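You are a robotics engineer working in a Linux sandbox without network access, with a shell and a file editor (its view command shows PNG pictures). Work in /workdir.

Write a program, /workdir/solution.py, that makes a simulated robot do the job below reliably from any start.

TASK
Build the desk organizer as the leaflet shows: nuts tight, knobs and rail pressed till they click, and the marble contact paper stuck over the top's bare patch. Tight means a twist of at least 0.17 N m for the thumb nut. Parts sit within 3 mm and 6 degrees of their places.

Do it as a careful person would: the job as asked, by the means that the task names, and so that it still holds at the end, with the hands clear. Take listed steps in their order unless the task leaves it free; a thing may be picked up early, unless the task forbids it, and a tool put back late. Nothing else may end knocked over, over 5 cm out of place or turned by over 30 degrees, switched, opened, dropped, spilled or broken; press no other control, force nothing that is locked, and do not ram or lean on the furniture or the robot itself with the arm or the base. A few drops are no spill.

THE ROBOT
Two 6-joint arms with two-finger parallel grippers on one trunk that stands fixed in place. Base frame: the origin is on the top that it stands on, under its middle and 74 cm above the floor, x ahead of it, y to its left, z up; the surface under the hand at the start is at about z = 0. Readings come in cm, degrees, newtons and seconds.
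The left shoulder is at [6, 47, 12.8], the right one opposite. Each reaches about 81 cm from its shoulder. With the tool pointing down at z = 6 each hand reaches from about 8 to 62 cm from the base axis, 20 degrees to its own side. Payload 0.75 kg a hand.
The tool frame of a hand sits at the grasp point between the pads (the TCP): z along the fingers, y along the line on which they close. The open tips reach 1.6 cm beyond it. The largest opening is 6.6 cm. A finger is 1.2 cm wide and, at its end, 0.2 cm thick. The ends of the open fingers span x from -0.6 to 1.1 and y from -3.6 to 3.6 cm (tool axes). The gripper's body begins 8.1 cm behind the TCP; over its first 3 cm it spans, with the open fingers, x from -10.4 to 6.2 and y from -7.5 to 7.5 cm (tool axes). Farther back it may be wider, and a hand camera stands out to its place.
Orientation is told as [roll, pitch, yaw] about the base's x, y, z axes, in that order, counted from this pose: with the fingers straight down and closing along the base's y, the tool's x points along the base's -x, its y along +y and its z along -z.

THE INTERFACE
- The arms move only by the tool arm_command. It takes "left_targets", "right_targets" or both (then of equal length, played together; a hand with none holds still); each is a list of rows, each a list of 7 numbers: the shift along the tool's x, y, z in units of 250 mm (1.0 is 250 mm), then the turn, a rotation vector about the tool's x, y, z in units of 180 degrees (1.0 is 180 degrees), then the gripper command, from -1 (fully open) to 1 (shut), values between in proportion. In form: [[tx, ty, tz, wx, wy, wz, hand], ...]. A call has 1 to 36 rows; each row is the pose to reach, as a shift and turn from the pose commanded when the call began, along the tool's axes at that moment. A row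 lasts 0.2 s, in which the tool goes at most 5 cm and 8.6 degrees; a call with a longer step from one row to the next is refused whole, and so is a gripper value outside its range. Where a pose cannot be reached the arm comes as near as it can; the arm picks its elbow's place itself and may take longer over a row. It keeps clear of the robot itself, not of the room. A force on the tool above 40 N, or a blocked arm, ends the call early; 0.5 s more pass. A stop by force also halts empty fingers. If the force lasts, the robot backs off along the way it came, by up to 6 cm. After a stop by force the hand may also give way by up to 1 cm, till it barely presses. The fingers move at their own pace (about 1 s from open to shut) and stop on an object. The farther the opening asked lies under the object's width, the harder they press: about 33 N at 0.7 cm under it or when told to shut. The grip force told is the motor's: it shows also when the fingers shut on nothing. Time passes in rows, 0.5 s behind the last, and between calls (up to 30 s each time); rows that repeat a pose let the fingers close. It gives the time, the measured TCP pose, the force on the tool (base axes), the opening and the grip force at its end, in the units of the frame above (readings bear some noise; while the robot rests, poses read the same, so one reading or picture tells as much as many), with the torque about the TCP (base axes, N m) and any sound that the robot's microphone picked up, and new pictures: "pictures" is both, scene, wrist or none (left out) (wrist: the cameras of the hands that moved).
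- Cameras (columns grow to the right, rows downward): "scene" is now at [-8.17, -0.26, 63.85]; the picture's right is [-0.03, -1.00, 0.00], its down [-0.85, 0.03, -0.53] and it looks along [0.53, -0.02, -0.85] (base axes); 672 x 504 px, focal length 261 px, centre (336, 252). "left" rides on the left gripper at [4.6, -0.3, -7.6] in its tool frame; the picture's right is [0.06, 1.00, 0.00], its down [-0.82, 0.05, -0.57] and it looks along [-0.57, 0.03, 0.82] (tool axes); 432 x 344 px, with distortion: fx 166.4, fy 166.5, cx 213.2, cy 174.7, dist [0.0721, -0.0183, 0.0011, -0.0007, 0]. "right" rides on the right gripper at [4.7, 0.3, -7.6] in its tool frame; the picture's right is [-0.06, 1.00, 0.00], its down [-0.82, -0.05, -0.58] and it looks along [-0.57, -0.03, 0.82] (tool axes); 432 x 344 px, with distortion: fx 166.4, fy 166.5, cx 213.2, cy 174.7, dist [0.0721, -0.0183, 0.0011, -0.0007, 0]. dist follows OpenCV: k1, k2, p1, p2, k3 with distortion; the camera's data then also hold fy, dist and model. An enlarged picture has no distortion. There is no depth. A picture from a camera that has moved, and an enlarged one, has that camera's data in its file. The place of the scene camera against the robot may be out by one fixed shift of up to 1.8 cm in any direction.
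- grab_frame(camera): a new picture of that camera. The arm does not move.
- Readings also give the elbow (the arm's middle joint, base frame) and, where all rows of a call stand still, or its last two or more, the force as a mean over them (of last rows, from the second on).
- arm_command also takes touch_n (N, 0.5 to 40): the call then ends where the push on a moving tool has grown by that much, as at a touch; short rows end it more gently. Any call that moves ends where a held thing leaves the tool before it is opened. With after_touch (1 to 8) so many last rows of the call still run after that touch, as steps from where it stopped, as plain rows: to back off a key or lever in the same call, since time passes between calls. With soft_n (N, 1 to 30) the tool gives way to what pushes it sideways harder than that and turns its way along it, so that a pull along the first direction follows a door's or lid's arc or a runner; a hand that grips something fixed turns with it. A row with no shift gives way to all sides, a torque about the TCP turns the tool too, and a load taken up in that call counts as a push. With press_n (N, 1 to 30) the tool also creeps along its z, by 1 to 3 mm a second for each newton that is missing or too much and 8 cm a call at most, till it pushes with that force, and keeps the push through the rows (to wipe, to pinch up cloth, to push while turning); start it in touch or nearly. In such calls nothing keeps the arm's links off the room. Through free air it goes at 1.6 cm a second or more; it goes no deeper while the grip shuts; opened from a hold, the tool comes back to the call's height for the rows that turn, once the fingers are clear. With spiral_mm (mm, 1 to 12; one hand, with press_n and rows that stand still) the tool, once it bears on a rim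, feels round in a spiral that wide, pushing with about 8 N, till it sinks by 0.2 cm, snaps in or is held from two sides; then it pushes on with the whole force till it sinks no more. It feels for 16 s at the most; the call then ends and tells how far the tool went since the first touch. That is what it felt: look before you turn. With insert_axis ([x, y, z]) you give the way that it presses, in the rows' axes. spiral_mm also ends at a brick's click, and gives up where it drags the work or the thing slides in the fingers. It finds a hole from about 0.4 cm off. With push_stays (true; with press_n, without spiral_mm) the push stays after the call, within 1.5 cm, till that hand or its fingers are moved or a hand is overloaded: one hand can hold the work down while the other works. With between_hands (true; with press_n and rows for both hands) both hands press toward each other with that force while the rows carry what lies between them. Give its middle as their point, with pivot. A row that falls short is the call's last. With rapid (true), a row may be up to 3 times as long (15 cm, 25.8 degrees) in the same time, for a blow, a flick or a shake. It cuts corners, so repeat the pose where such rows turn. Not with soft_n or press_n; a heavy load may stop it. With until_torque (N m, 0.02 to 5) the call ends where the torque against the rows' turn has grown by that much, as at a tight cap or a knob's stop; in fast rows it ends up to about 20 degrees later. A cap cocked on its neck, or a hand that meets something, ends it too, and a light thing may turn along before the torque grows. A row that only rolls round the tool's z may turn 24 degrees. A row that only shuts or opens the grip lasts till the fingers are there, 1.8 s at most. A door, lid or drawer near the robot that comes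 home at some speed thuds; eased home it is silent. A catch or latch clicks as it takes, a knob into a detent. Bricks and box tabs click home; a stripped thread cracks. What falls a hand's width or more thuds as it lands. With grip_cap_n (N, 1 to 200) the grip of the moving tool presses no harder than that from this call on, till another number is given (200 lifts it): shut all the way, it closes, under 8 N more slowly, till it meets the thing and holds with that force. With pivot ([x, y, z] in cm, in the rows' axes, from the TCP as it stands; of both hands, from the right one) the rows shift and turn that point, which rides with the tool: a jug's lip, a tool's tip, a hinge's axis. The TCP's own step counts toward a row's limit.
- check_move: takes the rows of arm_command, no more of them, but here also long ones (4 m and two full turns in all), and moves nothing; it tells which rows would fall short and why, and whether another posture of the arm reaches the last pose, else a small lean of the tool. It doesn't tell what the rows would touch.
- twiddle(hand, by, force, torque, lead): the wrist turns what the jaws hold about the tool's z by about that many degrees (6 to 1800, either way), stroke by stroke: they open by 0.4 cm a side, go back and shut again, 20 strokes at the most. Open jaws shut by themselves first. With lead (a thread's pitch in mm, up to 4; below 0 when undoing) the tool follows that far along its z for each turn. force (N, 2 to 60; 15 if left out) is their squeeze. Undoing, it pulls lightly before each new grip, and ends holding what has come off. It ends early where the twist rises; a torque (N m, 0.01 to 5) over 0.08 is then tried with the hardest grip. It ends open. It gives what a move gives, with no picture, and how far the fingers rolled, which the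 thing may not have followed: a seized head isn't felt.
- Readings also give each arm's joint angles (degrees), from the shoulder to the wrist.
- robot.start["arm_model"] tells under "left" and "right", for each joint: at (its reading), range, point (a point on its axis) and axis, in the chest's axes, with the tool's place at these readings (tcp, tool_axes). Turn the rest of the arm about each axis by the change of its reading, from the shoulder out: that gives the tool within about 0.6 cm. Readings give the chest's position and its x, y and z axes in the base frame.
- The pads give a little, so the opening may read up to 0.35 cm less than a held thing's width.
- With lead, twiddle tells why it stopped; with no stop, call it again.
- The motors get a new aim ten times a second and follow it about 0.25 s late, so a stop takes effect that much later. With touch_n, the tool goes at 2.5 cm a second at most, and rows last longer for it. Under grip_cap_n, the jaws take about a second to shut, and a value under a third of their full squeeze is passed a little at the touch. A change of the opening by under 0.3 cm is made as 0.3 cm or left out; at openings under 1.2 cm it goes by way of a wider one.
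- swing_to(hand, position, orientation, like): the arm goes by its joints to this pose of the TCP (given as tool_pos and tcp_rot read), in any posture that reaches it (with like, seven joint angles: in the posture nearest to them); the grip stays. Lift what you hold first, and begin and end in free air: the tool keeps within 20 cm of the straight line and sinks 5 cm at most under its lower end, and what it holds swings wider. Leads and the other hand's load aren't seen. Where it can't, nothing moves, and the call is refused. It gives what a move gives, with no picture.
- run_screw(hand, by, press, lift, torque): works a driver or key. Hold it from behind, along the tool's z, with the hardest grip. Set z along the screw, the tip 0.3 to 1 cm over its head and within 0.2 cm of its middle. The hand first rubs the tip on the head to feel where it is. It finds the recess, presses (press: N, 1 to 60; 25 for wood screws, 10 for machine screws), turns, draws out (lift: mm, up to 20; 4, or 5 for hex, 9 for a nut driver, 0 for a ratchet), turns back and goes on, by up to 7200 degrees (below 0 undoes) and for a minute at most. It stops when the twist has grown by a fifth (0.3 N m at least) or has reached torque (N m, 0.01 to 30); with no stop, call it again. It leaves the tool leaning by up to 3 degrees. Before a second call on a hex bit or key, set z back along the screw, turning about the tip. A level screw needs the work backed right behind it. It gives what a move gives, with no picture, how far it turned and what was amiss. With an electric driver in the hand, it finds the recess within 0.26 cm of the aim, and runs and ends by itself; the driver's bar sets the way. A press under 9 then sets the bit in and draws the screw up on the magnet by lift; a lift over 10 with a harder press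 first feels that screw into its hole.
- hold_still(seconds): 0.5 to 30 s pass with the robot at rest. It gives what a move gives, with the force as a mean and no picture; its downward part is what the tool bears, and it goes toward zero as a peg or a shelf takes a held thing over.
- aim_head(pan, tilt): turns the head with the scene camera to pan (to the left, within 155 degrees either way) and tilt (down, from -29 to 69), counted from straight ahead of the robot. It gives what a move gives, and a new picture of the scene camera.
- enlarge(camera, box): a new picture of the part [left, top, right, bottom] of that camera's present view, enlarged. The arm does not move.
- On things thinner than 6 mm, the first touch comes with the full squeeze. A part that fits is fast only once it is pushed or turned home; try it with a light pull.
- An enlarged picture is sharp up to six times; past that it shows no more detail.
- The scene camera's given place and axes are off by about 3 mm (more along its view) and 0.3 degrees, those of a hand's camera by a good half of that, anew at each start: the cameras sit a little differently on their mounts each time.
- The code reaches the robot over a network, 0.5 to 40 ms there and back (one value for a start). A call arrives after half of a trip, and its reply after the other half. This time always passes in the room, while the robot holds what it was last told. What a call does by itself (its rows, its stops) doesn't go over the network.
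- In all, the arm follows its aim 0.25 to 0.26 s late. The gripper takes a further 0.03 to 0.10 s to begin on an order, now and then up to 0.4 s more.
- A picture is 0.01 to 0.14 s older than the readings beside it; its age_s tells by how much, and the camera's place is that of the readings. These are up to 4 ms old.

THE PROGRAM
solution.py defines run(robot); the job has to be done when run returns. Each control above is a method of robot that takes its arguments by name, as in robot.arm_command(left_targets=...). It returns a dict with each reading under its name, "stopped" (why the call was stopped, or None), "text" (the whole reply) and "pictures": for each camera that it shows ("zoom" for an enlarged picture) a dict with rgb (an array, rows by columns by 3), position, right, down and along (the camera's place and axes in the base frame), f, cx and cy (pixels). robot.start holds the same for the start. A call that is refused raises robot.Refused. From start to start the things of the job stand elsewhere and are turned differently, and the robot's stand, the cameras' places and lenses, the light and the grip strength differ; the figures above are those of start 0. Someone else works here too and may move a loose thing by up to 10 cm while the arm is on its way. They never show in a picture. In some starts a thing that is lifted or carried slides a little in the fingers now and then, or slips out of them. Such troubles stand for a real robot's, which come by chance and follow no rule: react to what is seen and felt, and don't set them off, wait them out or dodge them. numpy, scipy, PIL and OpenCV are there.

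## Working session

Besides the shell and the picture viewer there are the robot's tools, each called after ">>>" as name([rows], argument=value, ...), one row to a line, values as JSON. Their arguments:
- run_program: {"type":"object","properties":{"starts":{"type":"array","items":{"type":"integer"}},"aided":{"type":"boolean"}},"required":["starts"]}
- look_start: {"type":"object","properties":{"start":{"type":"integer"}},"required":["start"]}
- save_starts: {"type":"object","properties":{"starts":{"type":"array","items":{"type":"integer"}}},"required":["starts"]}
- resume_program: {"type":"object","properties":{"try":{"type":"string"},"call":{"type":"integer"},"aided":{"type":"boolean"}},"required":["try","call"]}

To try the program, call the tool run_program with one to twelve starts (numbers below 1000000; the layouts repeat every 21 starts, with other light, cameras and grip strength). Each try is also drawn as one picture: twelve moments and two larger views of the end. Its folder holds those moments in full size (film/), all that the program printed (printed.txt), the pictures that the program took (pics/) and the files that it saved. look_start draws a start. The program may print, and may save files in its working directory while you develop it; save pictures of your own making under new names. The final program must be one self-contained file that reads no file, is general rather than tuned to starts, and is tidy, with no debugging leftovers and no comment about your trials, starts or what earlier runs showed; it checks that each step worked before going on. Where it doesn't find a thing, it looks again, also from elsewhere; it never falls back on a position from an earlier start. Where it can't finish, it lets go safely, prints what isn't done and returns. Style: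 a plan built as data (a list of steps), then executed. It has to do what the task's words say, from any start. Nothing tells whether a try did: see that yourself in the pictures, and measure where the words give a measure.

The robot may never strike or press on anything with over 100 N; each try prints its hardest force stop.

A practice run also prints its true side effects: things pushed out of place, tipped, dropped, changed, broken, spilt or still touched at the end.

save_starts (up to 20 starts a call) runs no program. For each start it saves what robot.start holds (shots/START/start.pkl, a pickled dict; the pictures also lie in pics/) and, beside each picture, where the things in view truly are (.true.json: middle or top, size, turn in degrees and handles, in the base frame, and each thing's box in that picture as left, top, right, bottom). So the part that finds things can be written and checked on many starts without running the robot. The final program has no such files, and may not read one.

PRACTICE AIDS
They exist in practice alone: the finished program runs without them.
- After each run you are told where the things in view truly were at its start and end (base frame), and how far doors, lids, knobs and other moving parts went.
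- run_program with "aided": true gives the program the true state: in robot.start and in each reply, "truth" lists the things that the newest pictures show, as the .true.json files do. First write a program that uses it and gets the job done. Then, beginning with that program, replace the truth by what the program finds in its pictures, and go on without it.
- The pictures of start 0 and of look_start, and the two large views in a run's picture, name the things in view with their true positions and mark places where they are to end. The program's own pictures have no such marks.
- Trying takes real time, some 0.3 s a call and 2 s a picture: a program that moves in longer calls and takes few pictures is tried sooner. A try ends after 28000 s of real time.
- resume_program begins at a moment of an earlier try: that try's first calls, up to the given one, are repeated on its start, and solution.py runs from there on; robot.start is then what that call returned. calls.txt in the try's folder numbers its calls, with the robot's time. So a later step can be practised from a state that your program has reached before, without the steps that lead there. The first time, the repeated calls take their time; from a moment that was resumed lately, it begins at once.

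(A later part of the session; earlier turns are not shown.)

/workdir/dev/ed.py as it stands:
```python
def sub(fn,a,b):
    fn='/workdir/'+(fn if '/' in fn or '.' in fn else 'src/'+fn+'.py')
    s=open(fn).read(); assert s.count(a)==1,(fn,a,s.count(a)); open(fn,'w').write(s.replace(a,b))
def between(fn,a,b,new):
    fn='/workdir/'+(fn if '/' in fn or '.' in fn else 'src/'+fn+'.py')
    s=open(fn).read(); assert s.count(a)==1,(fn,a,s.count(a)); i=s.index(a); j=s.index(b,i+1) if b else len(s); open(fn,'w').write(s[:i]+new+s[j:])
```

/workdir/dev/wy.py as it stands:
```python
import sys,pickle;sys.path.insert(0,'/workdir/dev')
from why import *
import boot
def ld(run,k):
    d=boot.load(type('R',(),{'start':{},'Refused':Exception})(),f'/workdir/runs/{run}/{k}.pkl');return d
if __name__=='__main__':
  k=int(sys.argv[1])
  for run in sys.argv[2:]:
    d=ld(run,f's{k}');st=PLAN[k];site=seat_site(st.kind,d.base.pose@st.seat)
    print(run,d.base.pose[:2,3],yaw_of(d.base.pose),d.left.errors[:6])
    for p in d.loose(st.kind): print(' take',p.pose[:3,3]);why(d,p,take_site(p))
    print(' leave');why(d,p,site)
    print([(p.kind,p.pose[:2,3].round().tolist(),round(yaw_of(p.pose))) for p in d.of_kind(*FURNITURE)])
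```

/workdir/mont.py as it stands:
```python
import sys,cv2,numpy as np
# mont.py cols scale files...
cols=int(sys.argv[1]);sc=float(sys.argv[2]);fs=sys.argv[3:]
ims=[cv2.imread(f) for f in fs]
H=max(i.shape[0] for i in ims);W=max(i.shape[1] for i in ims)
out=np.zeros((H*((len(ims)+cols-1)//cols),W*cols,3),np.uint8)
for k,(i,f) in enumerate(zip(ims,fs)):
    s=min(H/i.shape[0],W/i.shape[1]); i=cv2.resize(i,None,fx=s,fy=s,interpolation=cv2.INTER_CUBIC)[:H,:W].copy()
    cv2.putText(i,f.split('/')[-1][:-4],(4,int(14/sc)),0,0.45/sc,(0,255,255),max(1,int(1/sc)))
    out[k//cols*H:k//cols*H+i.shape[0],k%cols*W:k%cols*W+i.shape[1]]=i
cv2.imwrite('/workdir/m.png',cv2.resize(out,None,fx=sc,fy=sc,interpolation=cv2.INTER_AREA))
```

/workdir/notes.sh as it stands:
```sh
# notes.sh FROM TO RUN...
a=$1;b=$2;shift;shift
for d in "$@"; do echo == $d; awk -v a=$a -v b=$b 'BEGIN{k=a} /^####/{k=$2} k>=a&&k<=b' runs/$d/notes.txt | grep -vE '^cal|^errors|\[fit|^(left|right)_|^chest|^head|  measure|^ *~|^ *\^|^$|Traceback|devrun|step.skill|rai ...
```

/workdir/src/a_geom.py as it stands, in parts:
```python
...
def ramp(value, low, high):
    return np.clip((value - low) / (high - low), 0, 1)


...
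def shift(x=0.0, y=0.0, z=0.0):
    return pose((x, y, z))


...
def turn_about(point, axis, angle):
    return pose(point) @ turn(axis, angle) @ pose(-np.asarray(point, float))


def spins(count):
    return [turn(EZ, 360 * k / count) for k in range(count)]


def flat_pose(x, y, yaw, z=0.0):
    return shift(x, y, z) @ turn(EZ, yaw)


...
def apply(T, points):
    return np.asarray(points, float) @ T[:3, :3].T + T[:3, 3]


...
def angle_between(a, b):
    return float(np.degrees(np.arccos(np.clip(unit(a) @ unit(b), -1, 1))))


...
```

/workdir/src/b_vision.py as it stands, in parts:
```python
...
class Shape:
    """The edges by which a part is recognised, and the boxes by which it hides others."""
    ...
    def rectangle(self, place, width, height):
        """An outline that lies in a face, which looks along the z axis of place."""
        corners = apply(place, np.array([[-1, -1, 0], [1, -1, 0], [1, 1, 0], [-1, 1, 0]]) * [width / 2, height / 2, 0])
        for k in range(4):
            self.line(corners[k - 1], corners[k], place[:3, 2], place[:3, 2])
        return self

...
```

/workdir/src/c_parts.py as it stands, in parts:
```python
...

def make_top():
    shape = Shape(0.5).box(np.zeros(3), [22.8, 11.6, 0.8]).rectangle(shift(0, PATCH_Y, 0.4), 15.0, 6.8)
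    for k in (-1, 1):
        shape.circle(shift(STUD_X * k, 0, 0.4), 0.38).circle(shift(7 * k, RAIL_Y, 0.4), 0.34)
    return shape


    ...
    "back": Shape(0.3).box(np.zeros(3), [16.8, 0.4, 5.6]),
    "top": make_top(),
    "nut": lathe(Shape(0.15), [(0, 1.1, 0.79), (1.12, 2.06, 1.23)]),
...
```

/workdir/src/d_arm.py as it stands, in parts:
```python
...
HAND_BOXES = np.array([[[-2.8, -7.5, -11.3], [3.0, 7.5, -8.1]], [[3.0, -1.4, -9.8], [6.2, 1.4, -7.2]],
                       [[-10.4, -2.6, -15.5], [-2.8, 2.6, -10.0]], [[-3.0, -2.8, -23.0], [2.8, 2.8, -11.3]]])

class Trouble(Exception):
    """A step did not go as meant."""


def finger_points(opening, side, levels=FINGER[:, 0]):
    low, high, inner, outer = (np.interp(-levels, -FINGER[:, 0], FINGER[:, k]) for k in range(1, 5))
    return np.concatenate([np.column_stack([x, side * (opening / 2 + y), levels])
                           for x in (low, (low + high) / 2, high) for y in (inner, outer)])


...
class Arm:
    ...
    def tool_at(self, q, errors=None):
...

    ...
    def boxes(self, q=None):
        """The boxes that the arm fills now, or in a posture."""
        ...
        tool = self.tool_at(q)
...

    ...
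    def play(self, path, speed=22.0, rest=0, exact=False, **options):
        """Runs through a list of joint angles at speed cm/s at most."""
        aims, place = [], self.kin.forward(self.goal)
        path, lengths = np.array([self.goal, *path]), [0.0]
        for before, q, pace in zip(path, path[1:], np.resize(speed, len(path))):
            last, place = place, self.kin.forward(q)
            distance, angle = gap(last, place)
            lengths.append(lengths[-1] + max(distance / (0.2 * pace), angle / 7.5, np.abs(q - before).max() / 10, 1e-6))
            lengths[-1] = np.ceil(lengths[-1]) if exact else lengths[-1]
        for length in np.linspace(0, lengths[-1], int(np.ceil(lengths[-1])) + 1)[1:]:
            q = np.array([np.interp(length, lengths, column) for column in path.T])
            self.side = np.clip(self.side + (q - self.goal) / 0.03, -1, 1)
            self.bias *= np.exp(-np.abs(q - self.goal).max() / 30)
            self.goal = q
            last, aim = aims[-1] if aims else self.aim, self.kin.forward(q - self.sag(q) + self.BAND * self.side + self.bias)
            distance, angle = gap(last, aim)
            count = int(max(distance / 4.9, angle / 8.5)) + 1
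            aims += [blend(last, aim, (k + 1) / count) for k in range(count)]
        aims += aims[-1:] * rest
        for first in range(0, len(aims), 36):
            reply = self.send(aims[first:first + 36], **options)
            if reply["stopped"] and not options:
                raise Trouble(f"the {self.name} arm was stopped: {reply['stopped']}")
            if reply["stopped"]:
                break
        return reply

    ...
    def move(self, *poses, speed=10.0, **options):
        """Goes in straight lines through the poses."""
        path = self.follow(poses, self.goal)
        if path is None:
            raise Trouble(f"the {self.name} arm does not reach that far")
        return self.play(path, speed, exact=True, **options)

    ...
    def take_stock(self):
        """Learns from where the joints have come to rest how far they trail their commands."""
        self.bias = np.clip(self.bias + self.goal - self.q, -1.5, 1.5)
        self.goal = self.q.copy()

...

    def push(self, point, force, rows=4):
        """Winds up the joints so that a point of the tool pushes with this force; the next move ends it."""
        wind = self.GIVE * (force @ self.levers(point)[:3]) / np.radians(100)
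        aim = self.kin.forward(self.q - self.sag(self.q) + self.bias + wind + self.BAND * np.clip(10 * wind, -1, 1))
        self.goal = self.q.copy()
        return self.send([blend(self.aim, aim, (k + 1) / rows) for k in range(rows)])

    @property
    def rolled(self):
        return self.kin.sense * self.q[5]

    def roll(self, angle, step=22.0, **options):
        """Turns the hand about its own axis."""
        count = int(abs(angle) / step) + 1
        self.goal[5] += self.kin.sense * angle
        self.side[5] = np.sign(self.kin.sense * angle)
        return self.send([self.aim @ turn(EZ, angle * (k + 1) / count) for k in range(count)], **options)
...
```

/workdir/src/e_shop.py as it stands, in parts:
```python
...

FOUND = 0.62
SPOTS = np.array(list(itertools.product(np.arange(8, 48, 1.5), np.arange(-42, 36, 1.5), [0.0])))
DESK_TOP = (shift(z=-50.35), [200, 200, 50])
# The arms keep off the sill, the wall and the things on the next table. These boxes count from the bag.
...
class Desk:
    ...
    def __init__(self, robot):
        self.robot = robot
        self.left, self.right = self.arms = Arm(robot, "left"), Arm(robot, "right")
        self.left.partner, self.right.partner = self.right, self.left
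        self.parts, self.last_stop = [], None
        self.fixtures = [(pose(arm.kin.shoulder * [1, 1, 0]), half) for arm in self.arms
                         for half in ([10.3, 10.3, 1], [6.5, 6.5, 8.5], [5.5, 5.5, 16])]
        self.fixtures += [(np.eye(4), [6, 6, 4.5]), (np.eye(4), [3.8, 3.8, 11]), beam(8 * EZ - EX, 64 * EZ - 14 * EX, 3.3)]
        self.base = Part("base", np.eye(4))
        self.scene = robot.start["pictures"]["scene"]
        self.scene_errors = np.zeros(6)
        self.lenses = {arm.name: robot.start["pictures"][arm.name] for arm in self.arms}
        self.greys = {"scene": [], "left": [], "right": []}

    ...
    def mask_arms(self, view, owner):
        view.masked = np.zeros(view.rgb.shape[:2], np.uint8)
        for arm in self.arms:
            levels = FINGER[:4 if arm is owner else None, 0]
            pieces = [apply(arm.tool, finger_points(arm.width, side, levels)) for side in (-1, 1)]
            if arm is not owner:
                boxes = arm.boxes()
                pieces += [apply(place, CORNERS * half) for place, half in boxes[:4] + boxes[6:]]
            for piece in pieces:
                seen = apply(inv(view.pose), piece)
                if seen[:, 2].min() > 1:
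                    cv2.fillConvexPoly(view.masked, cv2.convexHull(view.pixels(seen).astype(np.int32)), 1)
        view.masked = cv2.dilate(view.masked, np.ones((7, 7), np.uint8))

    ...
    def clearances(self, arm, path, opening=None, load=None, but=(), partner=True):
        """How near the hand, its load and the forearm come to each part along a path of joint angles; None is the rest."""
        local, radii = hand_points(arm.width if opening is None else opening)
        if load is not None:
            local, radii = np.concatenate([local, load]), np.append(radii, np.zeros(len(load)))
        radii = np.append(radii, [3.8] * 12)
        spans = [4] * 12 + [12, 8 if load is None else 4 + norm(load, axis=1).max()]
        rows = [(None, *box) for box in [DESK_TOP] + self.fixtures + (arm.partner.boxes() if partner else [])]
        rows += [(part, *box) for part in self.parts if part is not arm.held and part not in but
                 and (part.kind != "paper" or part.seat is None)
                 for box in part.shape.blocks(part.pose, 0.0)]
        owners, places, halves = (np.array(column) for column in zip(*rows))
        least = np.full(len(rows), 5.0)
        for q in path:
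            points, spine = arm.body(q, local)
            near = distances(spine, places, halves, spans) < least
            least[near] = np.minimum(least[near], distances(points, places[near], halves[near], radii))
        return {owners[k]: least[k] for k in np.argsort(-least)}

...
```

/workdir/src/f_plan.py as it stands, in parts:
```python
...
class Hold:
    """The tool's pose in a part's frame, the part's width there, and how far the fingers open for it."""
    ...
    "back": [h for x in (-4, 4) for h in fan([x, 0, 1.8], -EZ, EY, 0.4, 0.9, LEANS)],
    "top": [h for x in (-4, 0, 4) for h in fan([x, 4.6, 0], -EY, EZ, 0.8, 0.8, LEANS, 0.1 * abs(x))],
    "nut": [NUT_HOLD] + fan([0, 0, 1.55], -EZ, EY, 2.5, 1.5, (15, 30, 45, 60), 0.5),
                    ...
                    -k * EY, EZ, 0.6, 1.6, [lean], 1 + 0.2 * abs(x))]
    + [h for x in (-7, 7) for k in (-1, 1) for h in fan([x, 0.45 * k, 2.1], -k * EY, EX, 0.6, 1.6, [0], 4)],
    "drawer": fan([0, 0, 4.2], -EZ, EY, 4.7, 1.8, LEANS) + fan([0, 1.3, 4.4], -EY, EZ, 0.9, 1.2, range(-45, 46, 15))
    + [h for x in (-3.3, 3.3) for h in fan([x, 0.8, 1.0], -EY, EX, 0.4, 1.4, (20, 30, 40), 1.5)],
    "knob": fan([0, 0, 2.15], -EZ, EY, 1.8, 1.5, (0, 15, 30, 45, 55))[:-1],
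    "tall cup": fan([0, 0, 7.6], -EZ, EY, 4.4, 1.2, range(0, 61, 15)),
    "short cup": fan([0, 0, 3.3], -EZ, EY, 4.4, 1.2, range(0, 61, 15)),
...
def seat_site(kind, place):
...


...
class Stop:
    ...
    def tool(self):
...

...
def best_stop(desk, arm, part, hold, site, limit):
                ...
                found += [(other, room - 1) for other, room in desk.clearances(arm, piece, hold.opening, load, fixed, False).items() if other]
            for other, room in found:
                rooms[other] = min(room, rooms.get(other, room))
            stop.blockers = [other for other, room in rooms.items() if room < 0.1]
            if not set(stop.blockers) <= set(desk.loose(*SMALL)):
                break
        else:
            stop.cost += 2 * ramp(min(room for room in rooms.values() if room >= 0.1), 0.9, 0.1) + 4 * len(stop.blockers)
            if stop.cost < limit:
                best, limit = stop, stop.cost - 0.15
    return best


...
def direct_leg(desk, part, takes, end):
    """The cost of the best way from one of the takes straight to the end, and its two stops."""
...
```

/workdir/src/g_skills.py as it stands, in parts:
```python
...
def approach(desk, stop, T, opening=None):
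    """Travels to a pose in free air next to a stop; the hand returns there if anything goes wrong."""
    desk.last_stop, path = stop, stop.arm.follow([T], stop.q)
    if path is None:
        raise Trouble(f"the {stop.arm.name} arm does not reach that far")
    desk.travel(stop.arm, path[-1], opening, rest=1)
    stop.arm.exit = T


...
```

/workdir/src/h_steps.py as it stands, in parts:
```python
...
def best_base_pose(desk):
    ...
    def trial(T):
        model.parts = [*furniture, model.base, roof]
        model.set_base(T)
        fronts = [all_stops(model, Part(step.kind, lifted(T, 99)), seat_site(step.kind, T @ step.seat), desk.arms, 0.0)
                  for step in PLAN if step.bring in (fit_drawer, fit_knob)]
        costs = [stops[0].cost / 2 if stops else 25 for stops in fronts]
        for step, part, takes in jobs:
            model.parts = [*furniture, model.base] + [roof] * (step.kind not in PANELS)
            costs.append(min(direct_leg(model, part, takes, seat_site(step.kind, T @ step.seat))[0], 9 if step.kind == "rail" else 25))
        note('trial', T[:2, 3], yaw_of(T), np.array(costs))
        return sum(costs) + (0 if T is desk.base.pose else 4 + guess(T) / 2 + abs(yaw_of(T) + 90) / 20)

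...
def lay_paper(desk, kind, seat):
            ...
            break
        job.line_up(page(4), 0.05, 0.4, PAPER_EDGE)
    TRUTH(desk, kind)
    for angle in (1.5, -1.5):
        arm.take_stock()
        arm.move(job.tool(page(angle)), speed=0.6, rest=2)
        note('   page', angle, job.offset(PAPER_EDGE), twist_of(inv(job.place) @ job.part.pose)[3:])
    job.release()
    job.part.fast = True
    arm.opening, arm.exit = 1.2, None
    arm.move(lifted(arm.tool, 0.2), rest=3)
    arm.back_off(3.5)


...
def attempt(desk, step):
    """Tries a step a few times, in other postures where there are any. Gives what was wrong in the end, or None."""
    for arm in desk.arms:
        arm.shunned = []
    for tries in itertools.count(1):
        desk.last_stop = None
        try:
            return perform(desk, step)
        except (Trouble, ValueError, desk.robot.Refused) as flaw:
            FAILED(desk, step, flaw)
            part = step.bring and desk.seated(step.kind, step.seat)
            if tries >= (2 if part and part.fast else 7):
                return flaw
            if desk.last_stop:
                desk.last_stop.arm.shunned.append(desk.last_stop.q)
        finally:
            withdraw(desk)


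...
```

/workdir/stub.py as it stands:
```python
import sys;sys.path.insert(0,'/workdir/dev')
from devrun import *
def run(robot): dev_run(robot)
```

View /workdir/m.png

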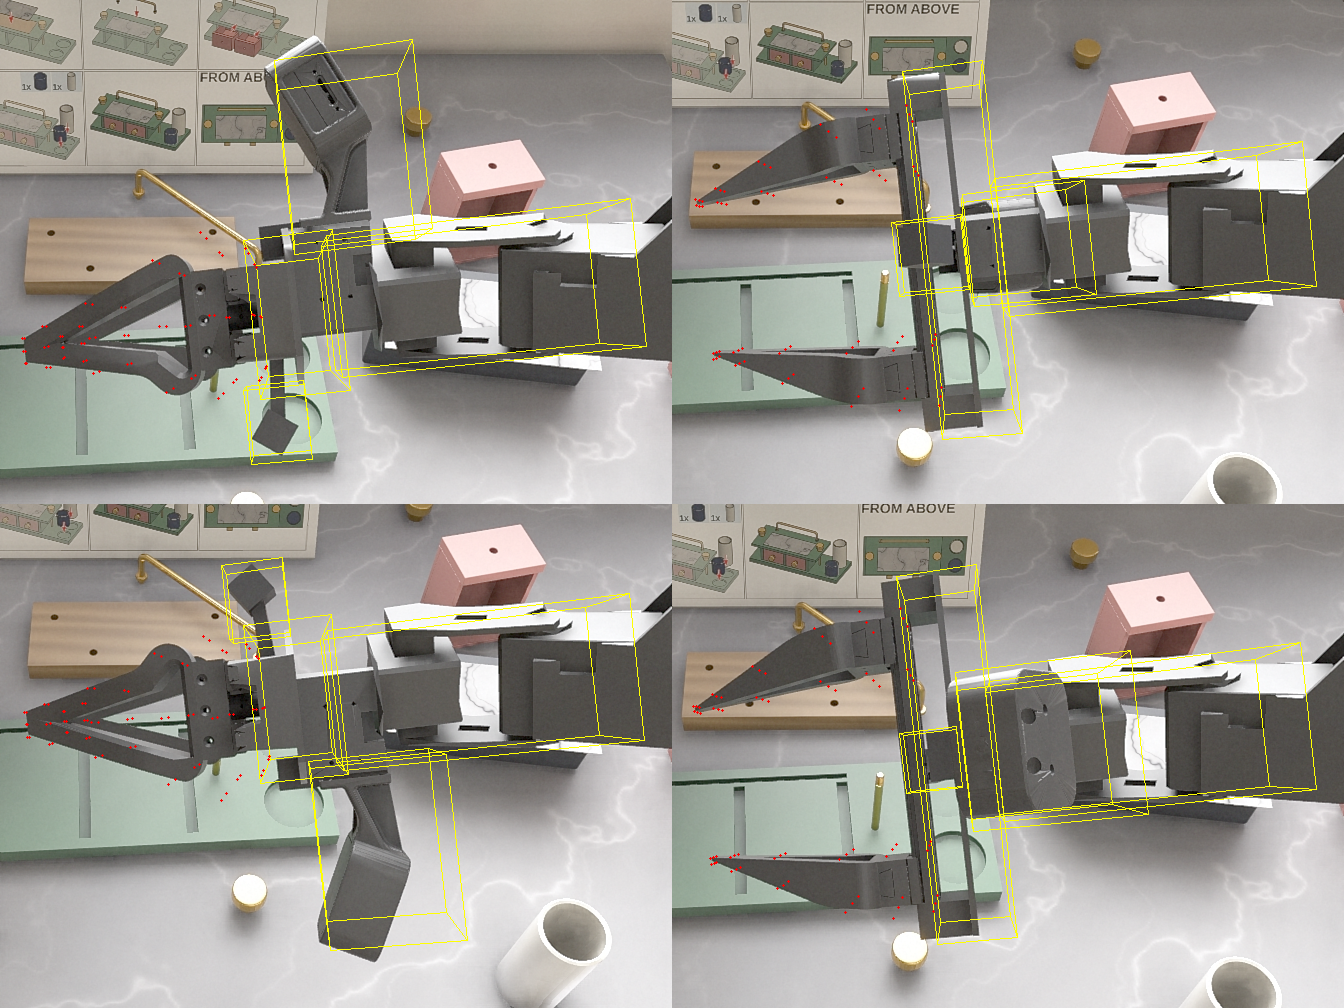

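```bash
cd /workdir; cp stub.py solution.py; for s in 2 3 6 7 12 13 14 19; do echo "= $s"; grep FAILED runs/049_start$s/printed.txt | sed 's/ call [0-9]*//;s/FAILED/:/' | cut -c1-100 | uniq -c; done; grep -n -E "tried knob|^gone|^####" runs/049_start12/notes.txt | grep -B1 -E "tried|gone" | cut -c1-170 | head -20; sh notes.sh 13 13 049_start14 | grep -v -E 'lined|feel |^ *(job|self|return|desk|arm|pick|set_down|park\()' | cut -c1-140 | head -24
```

```text
= 2
      7 lay the top on : no top is in sight and within reach
= 3
      7 fit the back panel : the left arm does not reach that far
= 6
      3 press the left knob in : the knob did not click
      1 press the left knob in : the right arm was stopped: it fell short
      1 press the left knob in : the knob did not click
      2 press the left knob in : the right arm was stopped: it fell short
= 7
      5 stick the paper over the patch : the right arm was stopped: it fell short
= 12
      7 press the right knob in : no knob is in sight and within reach
= 13
      1 tighten the nuts : the fingers came off the nut
      2 press the left knob in : the right arm was stopped: it fell short
= 14
      1 lay the top on : the top sits 4 mm and 3 degrees off its place
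      1 tighten the nuts : a nut does not come up tight
      1 slide the right drawer in : the right arm was stopped: stopped in row 25 (right hand): the held thin
      3 press the left knob in : the knob did not click
      1 press the left knob in : the left arm was stopped: it fell short
      1 press the left knob in : the knob did not find its way in
      1 press the left knob in : the left arm was stopped: stopped in row 2 (left hand): the held thing left
      1 press the left knob in : the knob did not click
= 19
      7 lay the top on : no top is in sight and within reach
1:#### 0 look over the desk call 0 t 0 real 0 cpu 0
115:  tried knob 0.79 [50.4  16.88  2.  ] [('knob', 0.91), ('knob', 0.57), ('knob', 0.58), ('knob', 0.48), ('knob', 0.64)]
120:  tried knob 0.48 [52.18  0.64  2.  ] [('knob', 0.62), ('knob', 0.42)]
123:  tried knob 0.43 [52.35 17.95  2.  ] [('knob', 0.31)]
== 049_start14
#### 13 slide the right drawer in call 1045 t 1302.8 real 2614 cpu 118
leg drawer True right 8.3 1.0 [-6.99 58.91 59.32 78.89 102.54 151.34] [63.28 9.27 127.08 79.66 19.26 76.55] ['short cup']
park short cup [17.63 -8.61] [26. -37.5]
 gripped short cup 4.23 [.06 .06 .11 -.11 .08 -.24]
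leg drawer True right 4.3 1.0 [-6.99 58.91 59.32 78.89 102.54 151.34] [63.28 9.27 127.08 79.66 19.26 76.55] []
 gripped drawer .84 [-.05 -.16 .06 .49 .14 -.3]
d_arm.Trouble: the right arm was stopped: stopped in row 25 (right hand): the held thing left the tool; the commanded pose is now the measur
 TRUE drawer [-9.28 -12.96 2.4] yaw 54 tilt 90 [.0, 4.7]
 TRUE drawer [-7.39 -.43 4.] yaw 0 tilt 90 [1.6, 6.3]
 tried drawer .79 [19.75 6.64 2.] [('drawer', .61), ('drawer', .98), ('drawer', .32)]
leg drawer True left .67 .0 [76.49 27.74 86.04 1.86 65.27 37.24] [71.97 43.19 55.01 1.87 80.83 -20.6] []
 gripped drawer .84 [-. -.01 .04 -.51 -.32 .36]
 seen [-.09 .84 11.6 -.14 .09 .41]
 seen [.23 .38 10.41 -.54 5.05 -.5]
 seen [.05 .06 7.67 -.12 .76 -.14]
 sits drawer [.21 4.62 .35] .97
reach drawer left 1.83 [84.38 39.74 67.9 -29.78 71.18 2.18] []
reach drawer right 2.02 [89.07 23.08 118.12 -88.31 49.39 78.71] []
 sits drawer [.06 .1 .39] .92
 TRUE drawer [.71 -.29 4.] yaw 1 tilt 90 [1.6, 6.3]
 TRUE drawer [-7.29 -.43 4.] yaw 0 tilt 90 [1.6, 6.3]
```

```bash
cd /workdir; sed -n '85,123p' runs/049_start12/notes.txt | grep -A1 "\[fit" | grep -v '^--' | paste - - | grep -E "knob" | cut -c1-110; grep -B1 "measure block" runs/049_start12/notes.txt | head -4; sh notes.sh 6 6 049_start14 | grep -E "sits|studs|TRUE"
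```

```text
  [fit 39 call 36]	  measure knob 0.46 [114] [-0.29  0.07 -0.   -0.   -0.    0.  ]
  [fit 41 call 37]	  measure knob 0.45 [124] [-0.11  0.2   0.   -0.   -0.   -0.  ]
  [fit 42 call 38]	  measure knob 0.3 [119] [ 0.31  0.13  0.    0.   -0.    0.  ]
  [fit 43 call 39]	  measure knob 0.17 [120] [ 0.35  0.14  0.    0.    0.   -0.  ]
  [fit 44 call 40]	  measure knob 0.91 [132] [-0.07 -0.09 -0.    0.   -0.    0.  ]
  [fit 45 call 40]	  measure knob 0.57 [120] [ 0.07  0.03  0.    0.   -0.    1.64]
  [fit 46 call 40]	  measure knob 0.58 [122] [  0.37  -0.3    0.     0.    -0.   -15.19]
  [fit 47 call 40]	  measure knob 0.48 [126] [ 0.04  0.24 -0.   -0.   -0.    9.34]
  [fit 48 call 40]	  measure knob 0.64 [171] [-0.06 -0.27 -0.   -0.    0.    9.2 ]
  [fit 49 call 41]	  measure knob 0.62 [84] [-0.23  0.05 -0.   -0.    0.   -2.58]
  [fit 50 call 41]	  measure knob 0.42 [85] [-0.22  0.18  0.   -0.   -0.    7.41]
  [fit 51 call 42]	  measure knob 0.31 [122] [  0.17  -0.47  -0.     0.    -0.   -14.37]
  [fit 12 call 23]
  measure block 0.93 [243] [-0.4   0.41 -0.   -0.   -0.01  2.01]
  [fit 13 call 23]
  measure block 0.79 [243] [-0.41 -0.38 -0.   -0.   -0.01 -2.82]
 studs [array([-.05, .05, .83]), array([-.05, .01, .86])]
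 sits top [.16 .35 2.55] .99
 TRUE top [-3.4 .1 7.4] yaw 0 tilt 3 [6.5, 8.3]
 sits top [.17 .34 2.56] .99
 sits2 top [.17 .35 2.6] .99
d_arm.Trouble: the top sits 4 mm and 3 degrees off its place
 TRUE top [-3.4 .1 7.4] yaw 0 tilt 3 [6.5, 8.3]
 sits top [.17 .33 2.55] .99
 TRUE top [-3.4 .1 7.4] yaw 0 tilt 3 [6.5, 8.3]
 sits top [.18 -.05 .26] .99
 TRUE top [-3.4 .1 7.] yaw 0 tilt 0 [6.6, 7.4]
```

```bash
cd /workdir; python3 mont.py 4 0.5 runs/049_start12/fits/{012,039,041,049}.jpg
```

```text
(no output)
```

View /workdir/m.png

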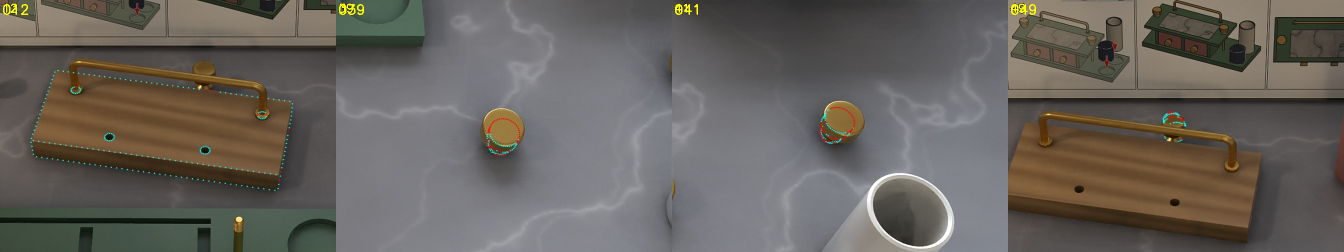

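```bash
cd /workdir; sh notes.sh 1 1 049_start2 049_start19 | grep -E "trial|TRUE|==" | cut -c1-120; cd /tmp; python3 /workdir/dev/wy.py 6 049_start2 049_start19 | sed 's/FIX/F/g;s/blo/b/g;s/lea+/L+/g' | cut -c1-330; cat /workdir/dev/fake.py | head -70; cat /workdir/dev/fall.sh
```

```text
== 049_start2
trial [26.1 1.89] -90.01 [.38 .73 .71 25. 1.5 .1 1.47 .07 1.91 1.22 9.]
trial [28. 1.] -90.0 [.38 .38 .7 1.51 1.5 .1 1.47 .07 3.35 1.2 9.]
trial [26. -1.] -75.0 [25. .38 25. 1.09 1.42 .14 1.7 .06 1.08 1.14 6.55]
trial [24. -2.] -60.0 [25. .39 2.07 .65 1.36 .13 1.65 .03 .6 1.28 4.94]
trial [19. 5.] -45.0 [25. .41 25. 1.34 1.62 .09 1.34 .04 .45 1.24 4.42]
 TRUE base [28.7 1. 4.2] yaw -90 tilt 0 [.0, 8.4]
== 049_start19
trial [32.01 .49] -90.72 [.38 .38 .51 .67 1.57 .13 1.68 .11 3.76 1.05 .04]
 TRUE base [31.5 .8 4.2] yaw -91 tilt 0 [.0, 8.4]
049_start2 [28.838  0.311] -90.27261105402503 [-0.374 -0.104  0.179  0.671  2.855  0.895]
 take [31.714 32.871  6.532]
   l 0 0 0 0 0 0 0 0 0 0 0 0 1 bag bag bag bag bag 0 1 0 0 0 0 0 0 0 0 0 0 0 bag 1 bag bag bag 1 1 0 0 0 0 0 0 0 0 0 0 0 0 0 bag 1 bag
 leave
   l . . . . . . . . . . . . path path 5 6 6 bac . . . . . . . . . . . . path path b b b b+bac . . . . . . . . . . . . path path b b b bas+upr+b+bac
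   r bas+dra+upr+b+bac b b b . . . . . . . . . . . . . . bac+b+dra b+dra b+dra dra+b . . . . . . . . . . . . . . bac+pap+sta+dra 7 7 6 dra path . . . . . . . . . . . .
[('leaflet', [52.0, -2.0], -90), ('rack', [32.0, 33.0], -83), ('bag', [37.0, 62.0], -90), ('bck', [40.0, 2.0], -90), ('stand', [35.0, -26.0], -89)]
049_start19 [32.902 -0.403] -92.11687825462585 [ 0.253  0.24  -0.389  0.195 -1.906  0.9  ]
 take [44.344 30.097  6.551]
   l 0 1 0 0 0 0 0 0 0 0 0 0 0 bag path bag bag bag 1 1 0 0 0 0 0 0 0 0 0 0 0 0 0 bag 0 bag 3 3 1 1 0 0 0 0 0 0 0 0 0 0 0 1 1 path
 leave
   l . . . . . . . . . . . . path path 1 2 rac bac+rac . . . . . . . . . . . . . . b b b b+bac . . . . . . . . . . . . . . b b b bas+upr+b+bac
   r bas+upr+b+bac b . . . . . . . . . . . . . . . . b+bac b b b . . . . . . . . . . . . . . sho+bac+sta+pap 7 7 6 . . . . . . . . . . . . . .
[('leaflet', [57.0, 13.0], -90), ('rack', [44.0, 30.0], -91), ('bag', [43.0, 62.0], -90), ('bck', [46.0, 2.0], -90), ('stand', [41.0, -27.0], -75)]
# kinematic stand-in for the robot: checks planning on the saved layouts
import sys;sys.path.insert(0,'/workdir/dev')
from boot import *
import h_steps,g_skills,f_plan,e_survey
class Fake:
    class Refused(Exception): pass
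    def __init__(s,n):
        s.start=pickle.load(open(f'/workdir/shots/{n}/start.pkl','rb'));s.t=0;s.state=dict(s.start)
    def set(s,arm,aim,near):
        s.aims[arm.name]=aim;q=arm.kin.nearest(aim,near)
        if q is None: print('UNREACHABLE aim');q=near
        q=q+arm.sag(q);T=arm.kin.forward(q);h=arm.name
        s.state.update({h+'_tool_pos':T[:3,3],h+'_tcp_rot':Rotation.from_matrix((T@TOOL_DOWN)[:3,:3]).as_euler('xyz',degrees=True),h+'_joint angles':np.insert(q,2,0),'text':'heard: snap','stopped':None})
    def arm_command(s,left_targets=None,right_targets=None,**k):
        arm=s.desk.left if left_targets else s.desk.right;rows=left_targets or right_targets;s.t+=.5+.2*len(rows)
        s.set(arm,s.aims[arm.name]@twist(np.array(rows[-1][:6])*[25,25,25,180,180,180]),arm.goal)
        s.state[arm.name+'_grip_width']=max(arm.opening,s.w.get(arm.name,0) if arm.held or s.picking else 2.4 if any(f.name in('regrip','tighten_nuts','wind') for f in traceback.extract_stack()) else 0)
        s.state[arm.name+'_torque']=[0,0,.5 if any(f.name=='tighten_nuts' for f in traceback.extract_stack()) else .1]
        return s.state
    def swing_to(s,hand,position,orientation,like):
        s.set(getattr(s.desk,hand),pose(position,Rotation.from_euler('xyz',orientation,degrees=True).as_matrix())@TOOL_DOWN,np.array(like)[Kinematics.JOINTS]);return s.state
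Arm.BAND=Arm.BAND*0
Desk.look=lambda *a,**k:None
Desk.measure=lambda *a:True
real=g_skills.pick
def fpick(desk,part,stop):
    r=desk.robot;r.picking=True;r.w[stop.arm.name]=stop.hold.width-.1
    try: real(desk,part,stop)
    finally: r.picking=False
g_skills.pick=fpick
EXTRA={0:('knob',53,30),4:('knob',55,-33),7:('nut',45,-25),12:('knob',53,-1)}
def make(n):
    r=Fake(n);desk=r.desk=Desk(r);r.aims={};r.w={};r.picking=False
    for a in desk.arms: a.swing(Arm.REST)
    desk.parts=pickle.load(open(f'/workdir/cache/parts{n}.pkl','rb'));desk.base=desk.parts[0]
    if n in EXTRA and missing(desk,EXTRA[n][0]): desk.parts.append(Part(EXTRA[n][0],shift(*EXTRA[n][1:])))
    desk.fixtures += [(pose(bag.pose[:3, 3]) @ place, half) for bag in desk.of_kind("bag") for place, half in SURROUNDINGS]
    return desk
if __name__=='__main__':
    LAST=[];ras=f_plan.all_stops
    def fas(*a): LAST.append(a);return ras(*a)
    for m in (f_plan,g_skills,h_steps): m.all_stops=fas
    verbose='-v' in sys.argv
    for n in [int(a) for a in sys.argv[1:] if a.isdigit()]:
        log=[]
        def nt(*w):
            if verbose and not w[0].startswith(' '): print(*(np.round(x,1) if isinstance(x,(np.ndarray,float)) else x for x in w))
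            if w[0]=='leg': log.append(f"{w[1][:4]}{'' if w[2] else '*'}{w[3][0].upper()}{w[4]:.0f}")
            if w[0]=='trial': log.append(f'<{w[1][0]:.0f},{w[1][1]:.0f},{w[2]:.0f}:{w[3].sum():.0f}>')
            if w[0]=='park': log.append('PARK:'+w[1])
            if w[0]=='reach': log.append(f"({w[2][0].upper()}{w[3]:.0f})")
        for m in (e_shop,g_skills,h_steps,f_plan): m.note=nt
        desk=make(n);t0=time.process_time()
        for step in PLAN[1:]:
            t=time.process_time()
            try: perform(desk,step);desk.clear_view()
            except Exception as e:
                log.append(f'\n   !!{step.name}: {e} '+'>'.join(f'{f.name}:{f.lineno}' for f in traceback.extract_tb(e.__traceback__)[2:])+'\n')
                if not isinstance(e,(Trouble,ValueError)): break
                if '-w' in sys.argv:
                    import why
                    r=desk.robot;r.n=0;save(desk,f'/tmp/f{n}')
                    print('base',desk.base.pose[:2,3],[(p.kind,p.pose[:3,3].round(),round(yaw_of(p.pose))) for p in desk.loose(*SMALL) if p.kind==step.kind or p.kind in str(e)])
                    for a in LAST[-2:]*('reach' in str(e) and 'far' not in str(e)): print(a[1].kind,a[2].places[0][:3,3]);why.why(*a[:4],short=True)
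                    break
                for a in desk.arms: a.held=None;a.swing(Arm.REST)
                if step.seat is not None and desk.loose(step.kind):
                    desk.loose(step.kind)[0].seat=step.seat;desk.set_base(desk.base.pose)
            if time.process_time()-t>6: log.append(f'[{time.process_time()-t:.0f}s]')
        print(n,' '.join(l for l in log if not (l[-1] in '0123' and not l[-2].isdigit()) and not (l[0]=='(' and l[-2] in '0123')),f'sim {desk.robot.t:.0f} cpu {time.process_time()-t0:.0f}',flush=True)
python3 fake.py $(seq 0 9) > /tmp/o1 2>&1 & python3 fake.py $(seq 10 19) > /tmp/o2 2>&1; wait; cat /tmp/o1 /tmp/o2 | grep -v '^ *$' | cut -c1-260 | head -c 6000
```

```bash
cd /workdir; cp -r src /tmp/src_049; cat > /tmp/e.py <<'E'
from ed import *
# parts
sub('c_parts','''def make_top():
    shape = Shape(0.5).box(np.zeros(3), [22.8, 11.6, 0.8]).rectangle(shift(0, PATCH_Y, 0.4), 15.0, 6.8)
''','''def make_top():
    """The top as it looks once its patch is covered."""
    shape = Shape(0.5).box(np.zeros(3), [22.8, 11.6, 0.8])
''')
sub('c_parts','''    "top": make_top(),''','''    "top": make_top().rectangle(shift(0, PATCH_Y, 0.4), 15.0, 6.8),''')
sub('c_parts','''    @property
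    def shape(self):''','''    @functools.cached_property
    def shape(self):''')
sub('h_steps','''    job.part.fast = True
    arm.opening''','''    job.part.fast, job.host.shape = True, make_top()
    arm.opening''')
# arm
sub('d_arm','[[-10.4, -2.6, -15.5], [-2.8, 2.6, -10.0]]','[[-10.9, -2.6, -14.5], [-2.8, 2.6, -9.6]]')
sub('d_arm','''    """A step did not go as meant."""
''','''    """A step did not go as meant."""


class OutOfReach(Trouble):
    """An arm cannot go on in its posture."""
''')
sub('d_arm','''                raise Trouble(f"the {self.name} arm was stopped: {reply['stopped']}")''','''                raise (OutOfReach if "short" in reply["stopped"] else Trouble)(f"the {self.name} arm was stopped: {reply['stopped']}")''')
sub('d_arm','''            raise Trouble(f"the {self.name} arm does not reach that far")''','''            raise OutOfReach(f"the {self.name} arm does not reach that far")''')
sub('g_skills','''        raise Trouble(f"the {stop.arm.name} arm does not reach that far")''','''        raise OutOfReach(f"the {stop.arm.name} arm does not reach that far")''')
sub('d_arm','''        self.bias = np.clip(self.bias + self.goal - self.q, -1.5, 1.5)
''','''        if np.greater(gap(self.tool_at(self.goal), self.tool), (1.5, 5)).any():
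            raise Trouble(f"something is in the way of the {self.name} arm")
        self.bias = np.clip(self.bias + self.goal - self.q, -1.5, 1.5)
''')
sub('h_steps','''                desk.last_stop.arm.shunned.append(desk.last_stop.q)''','''                desk.last_stop.arm.shunned += [desk.last_stop.q] * (5 if isinstance(flaw, OutOfReach) else 1)''')
# desk
sub('e_shop','[6.5, 6.5, 8.5], [5.5, 5.5, 16])','[7.5, 7.5, 9.5], [6.5, 6.5, 17])')
sub('e_shop','''            levels = FINGER[:4 if arm is owner else None, 0]
            pieces = [apply(arm.tool, finger_points(arm.width, side, levels)) for side in (-1, 1)]
''','''            pieces = [apply(arm.tool, finger_points(arm.width, side, levels))
                      for side in (-1, 1) for levels in (FINGER[:4, 0], FINGER[3:5 if arm is owner else None, 0])]
''')
sub('e_shop','''along a path of joint angles; None is the rest."""''','''along a path of joint angles.
        The desk's top and the other arm are given under None, the fixtures under FIXED."""''')
sub('e_shop','''        rows = [(None, *box) for box in [DESK_TOP] + self.fixtures + (arm.partner.boxes() if partner else [])]
''','''        rows = [(None, *box) for box in [DESK_TOP] + arm.partner.boxes() * partner] + [(FIXED, *box) for box in self.fixtures]
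''')
sub('e_shop','''        owners, places, halves = (np.array(column) for column in zip(*rows))
''','''        owners, places, halves = (np.array(column, kind) for column, kind in zip(zip(*rows), (object, float, float)))
''')
sub('e_shop','FOUND = 0.62\n','FOUND = 0.62\nFIXED = "fixtures"\n')
sub('f_plan','''            if stop.cost < limit:
                best, limit''','''            stop.cost += 6 * ramp(rooms[FIXED], 2.5, 0.3) ** 2
            if stop.cost < limit:
                best, limit''')
sub('f_plan','''for x in (-4, 0, 4) for h in fan([x, 4.6, 0], -EY, EZ, 0.8, 0.8, LEANS, 0.1 * abs(x))],''','''for x in (-5, -3.5, -2, 0, 4)
            for h in fan([x, 4.6, 0], -EY, EZ, 0.8, 0.8, (-45, -15, 0, 15, 30, 38, 45, 52, 60), 0.03 * x ** 2)],''')
sub('f_plan','''    + [h for x in (-7, 7) for k in (-1, 1) for h in fan([x, 0.45 * k, 2.1], -k * EY, EX, 0.6, 1.6, [0], 4)],
''','''    + [Hold(turn_about(3.8 * EZ, EX, roll) @ h.tool, 0.6, 1.6, 2 + 0.2 * abs(x)) for roll in (-14, 14)
       for x in (-4, 0, 4) for k in (-1, 1) for h in fan([x, 0.55 * k, 3.8], -k * EY, EZ, 0, 0, [0])],
''')
sub('f_plan','''    "knob": fan([0, 0, 2.15], -EZ, EY, 1.8, 1.5, (0, 15, 30, 45, 55))[:-1],
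''','''    # The hand's camera has to see a knob from the side.
    "knob": [h for h in fan([0, 0, 2.15], -EZ, EY, 1.8, 1.5, (1, 20, 38, 45, 52, 58)) if h.tool[2, 0] < 0],
''')
sub('h_steps','''            costs.append(min(direct_leg(model, part, takes, seat_site(step.kind, T @ step.seat))[0], 9 if step.kind == "rail" else 25))
''','''            # The base creeps while the walls go in, and there is little room to spare for the top.
            creeps = [flat_pose(k, 1.2, -1.5 * k) for k in (-1, 1)] if step.kind == "top" else spins(1)
            cost = max(direct_leg(model, part, takes, seat_site(step.kind, T @ creep @ step.seat))[0] for creep in creeps)
            costs.append(min(cost, 9 if step.kind == "rail" else 25))
''')
E
cd dev; python3 - < /tmp/e.py; python3 - <<'E'
import sys;sys.path.insert(0,'/workdir/dev')
from boot import *
for h in HOLDS['knob']: print(round(angle_between(h.tool[:3,:3]@[-.57,0,.82],-EZ)),end=' ')
E
sed -i "s/    desk.parts=pickle.load(open(f'\/workdir\/cache\/parts{n}.pkl','rb'));desk.base=desk.parts\[0\]/&\n    rng=np.random.default_rng(n+100*int(os.environ.get('SEED',0)))\n    for p in desk.parts*bool(int(os.environ.get('SEED',0))): p.pose=nudged(p.pose,on_desk(rng.normal(size=3)*[.5,.5,1]))/" fake.py; time sh fall.sh
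```

```text
36 55 73 80 87 93 
Still running in the background as job /tmp/bash_jobs.1000/f9638f7acf98 (pid 11581).
```

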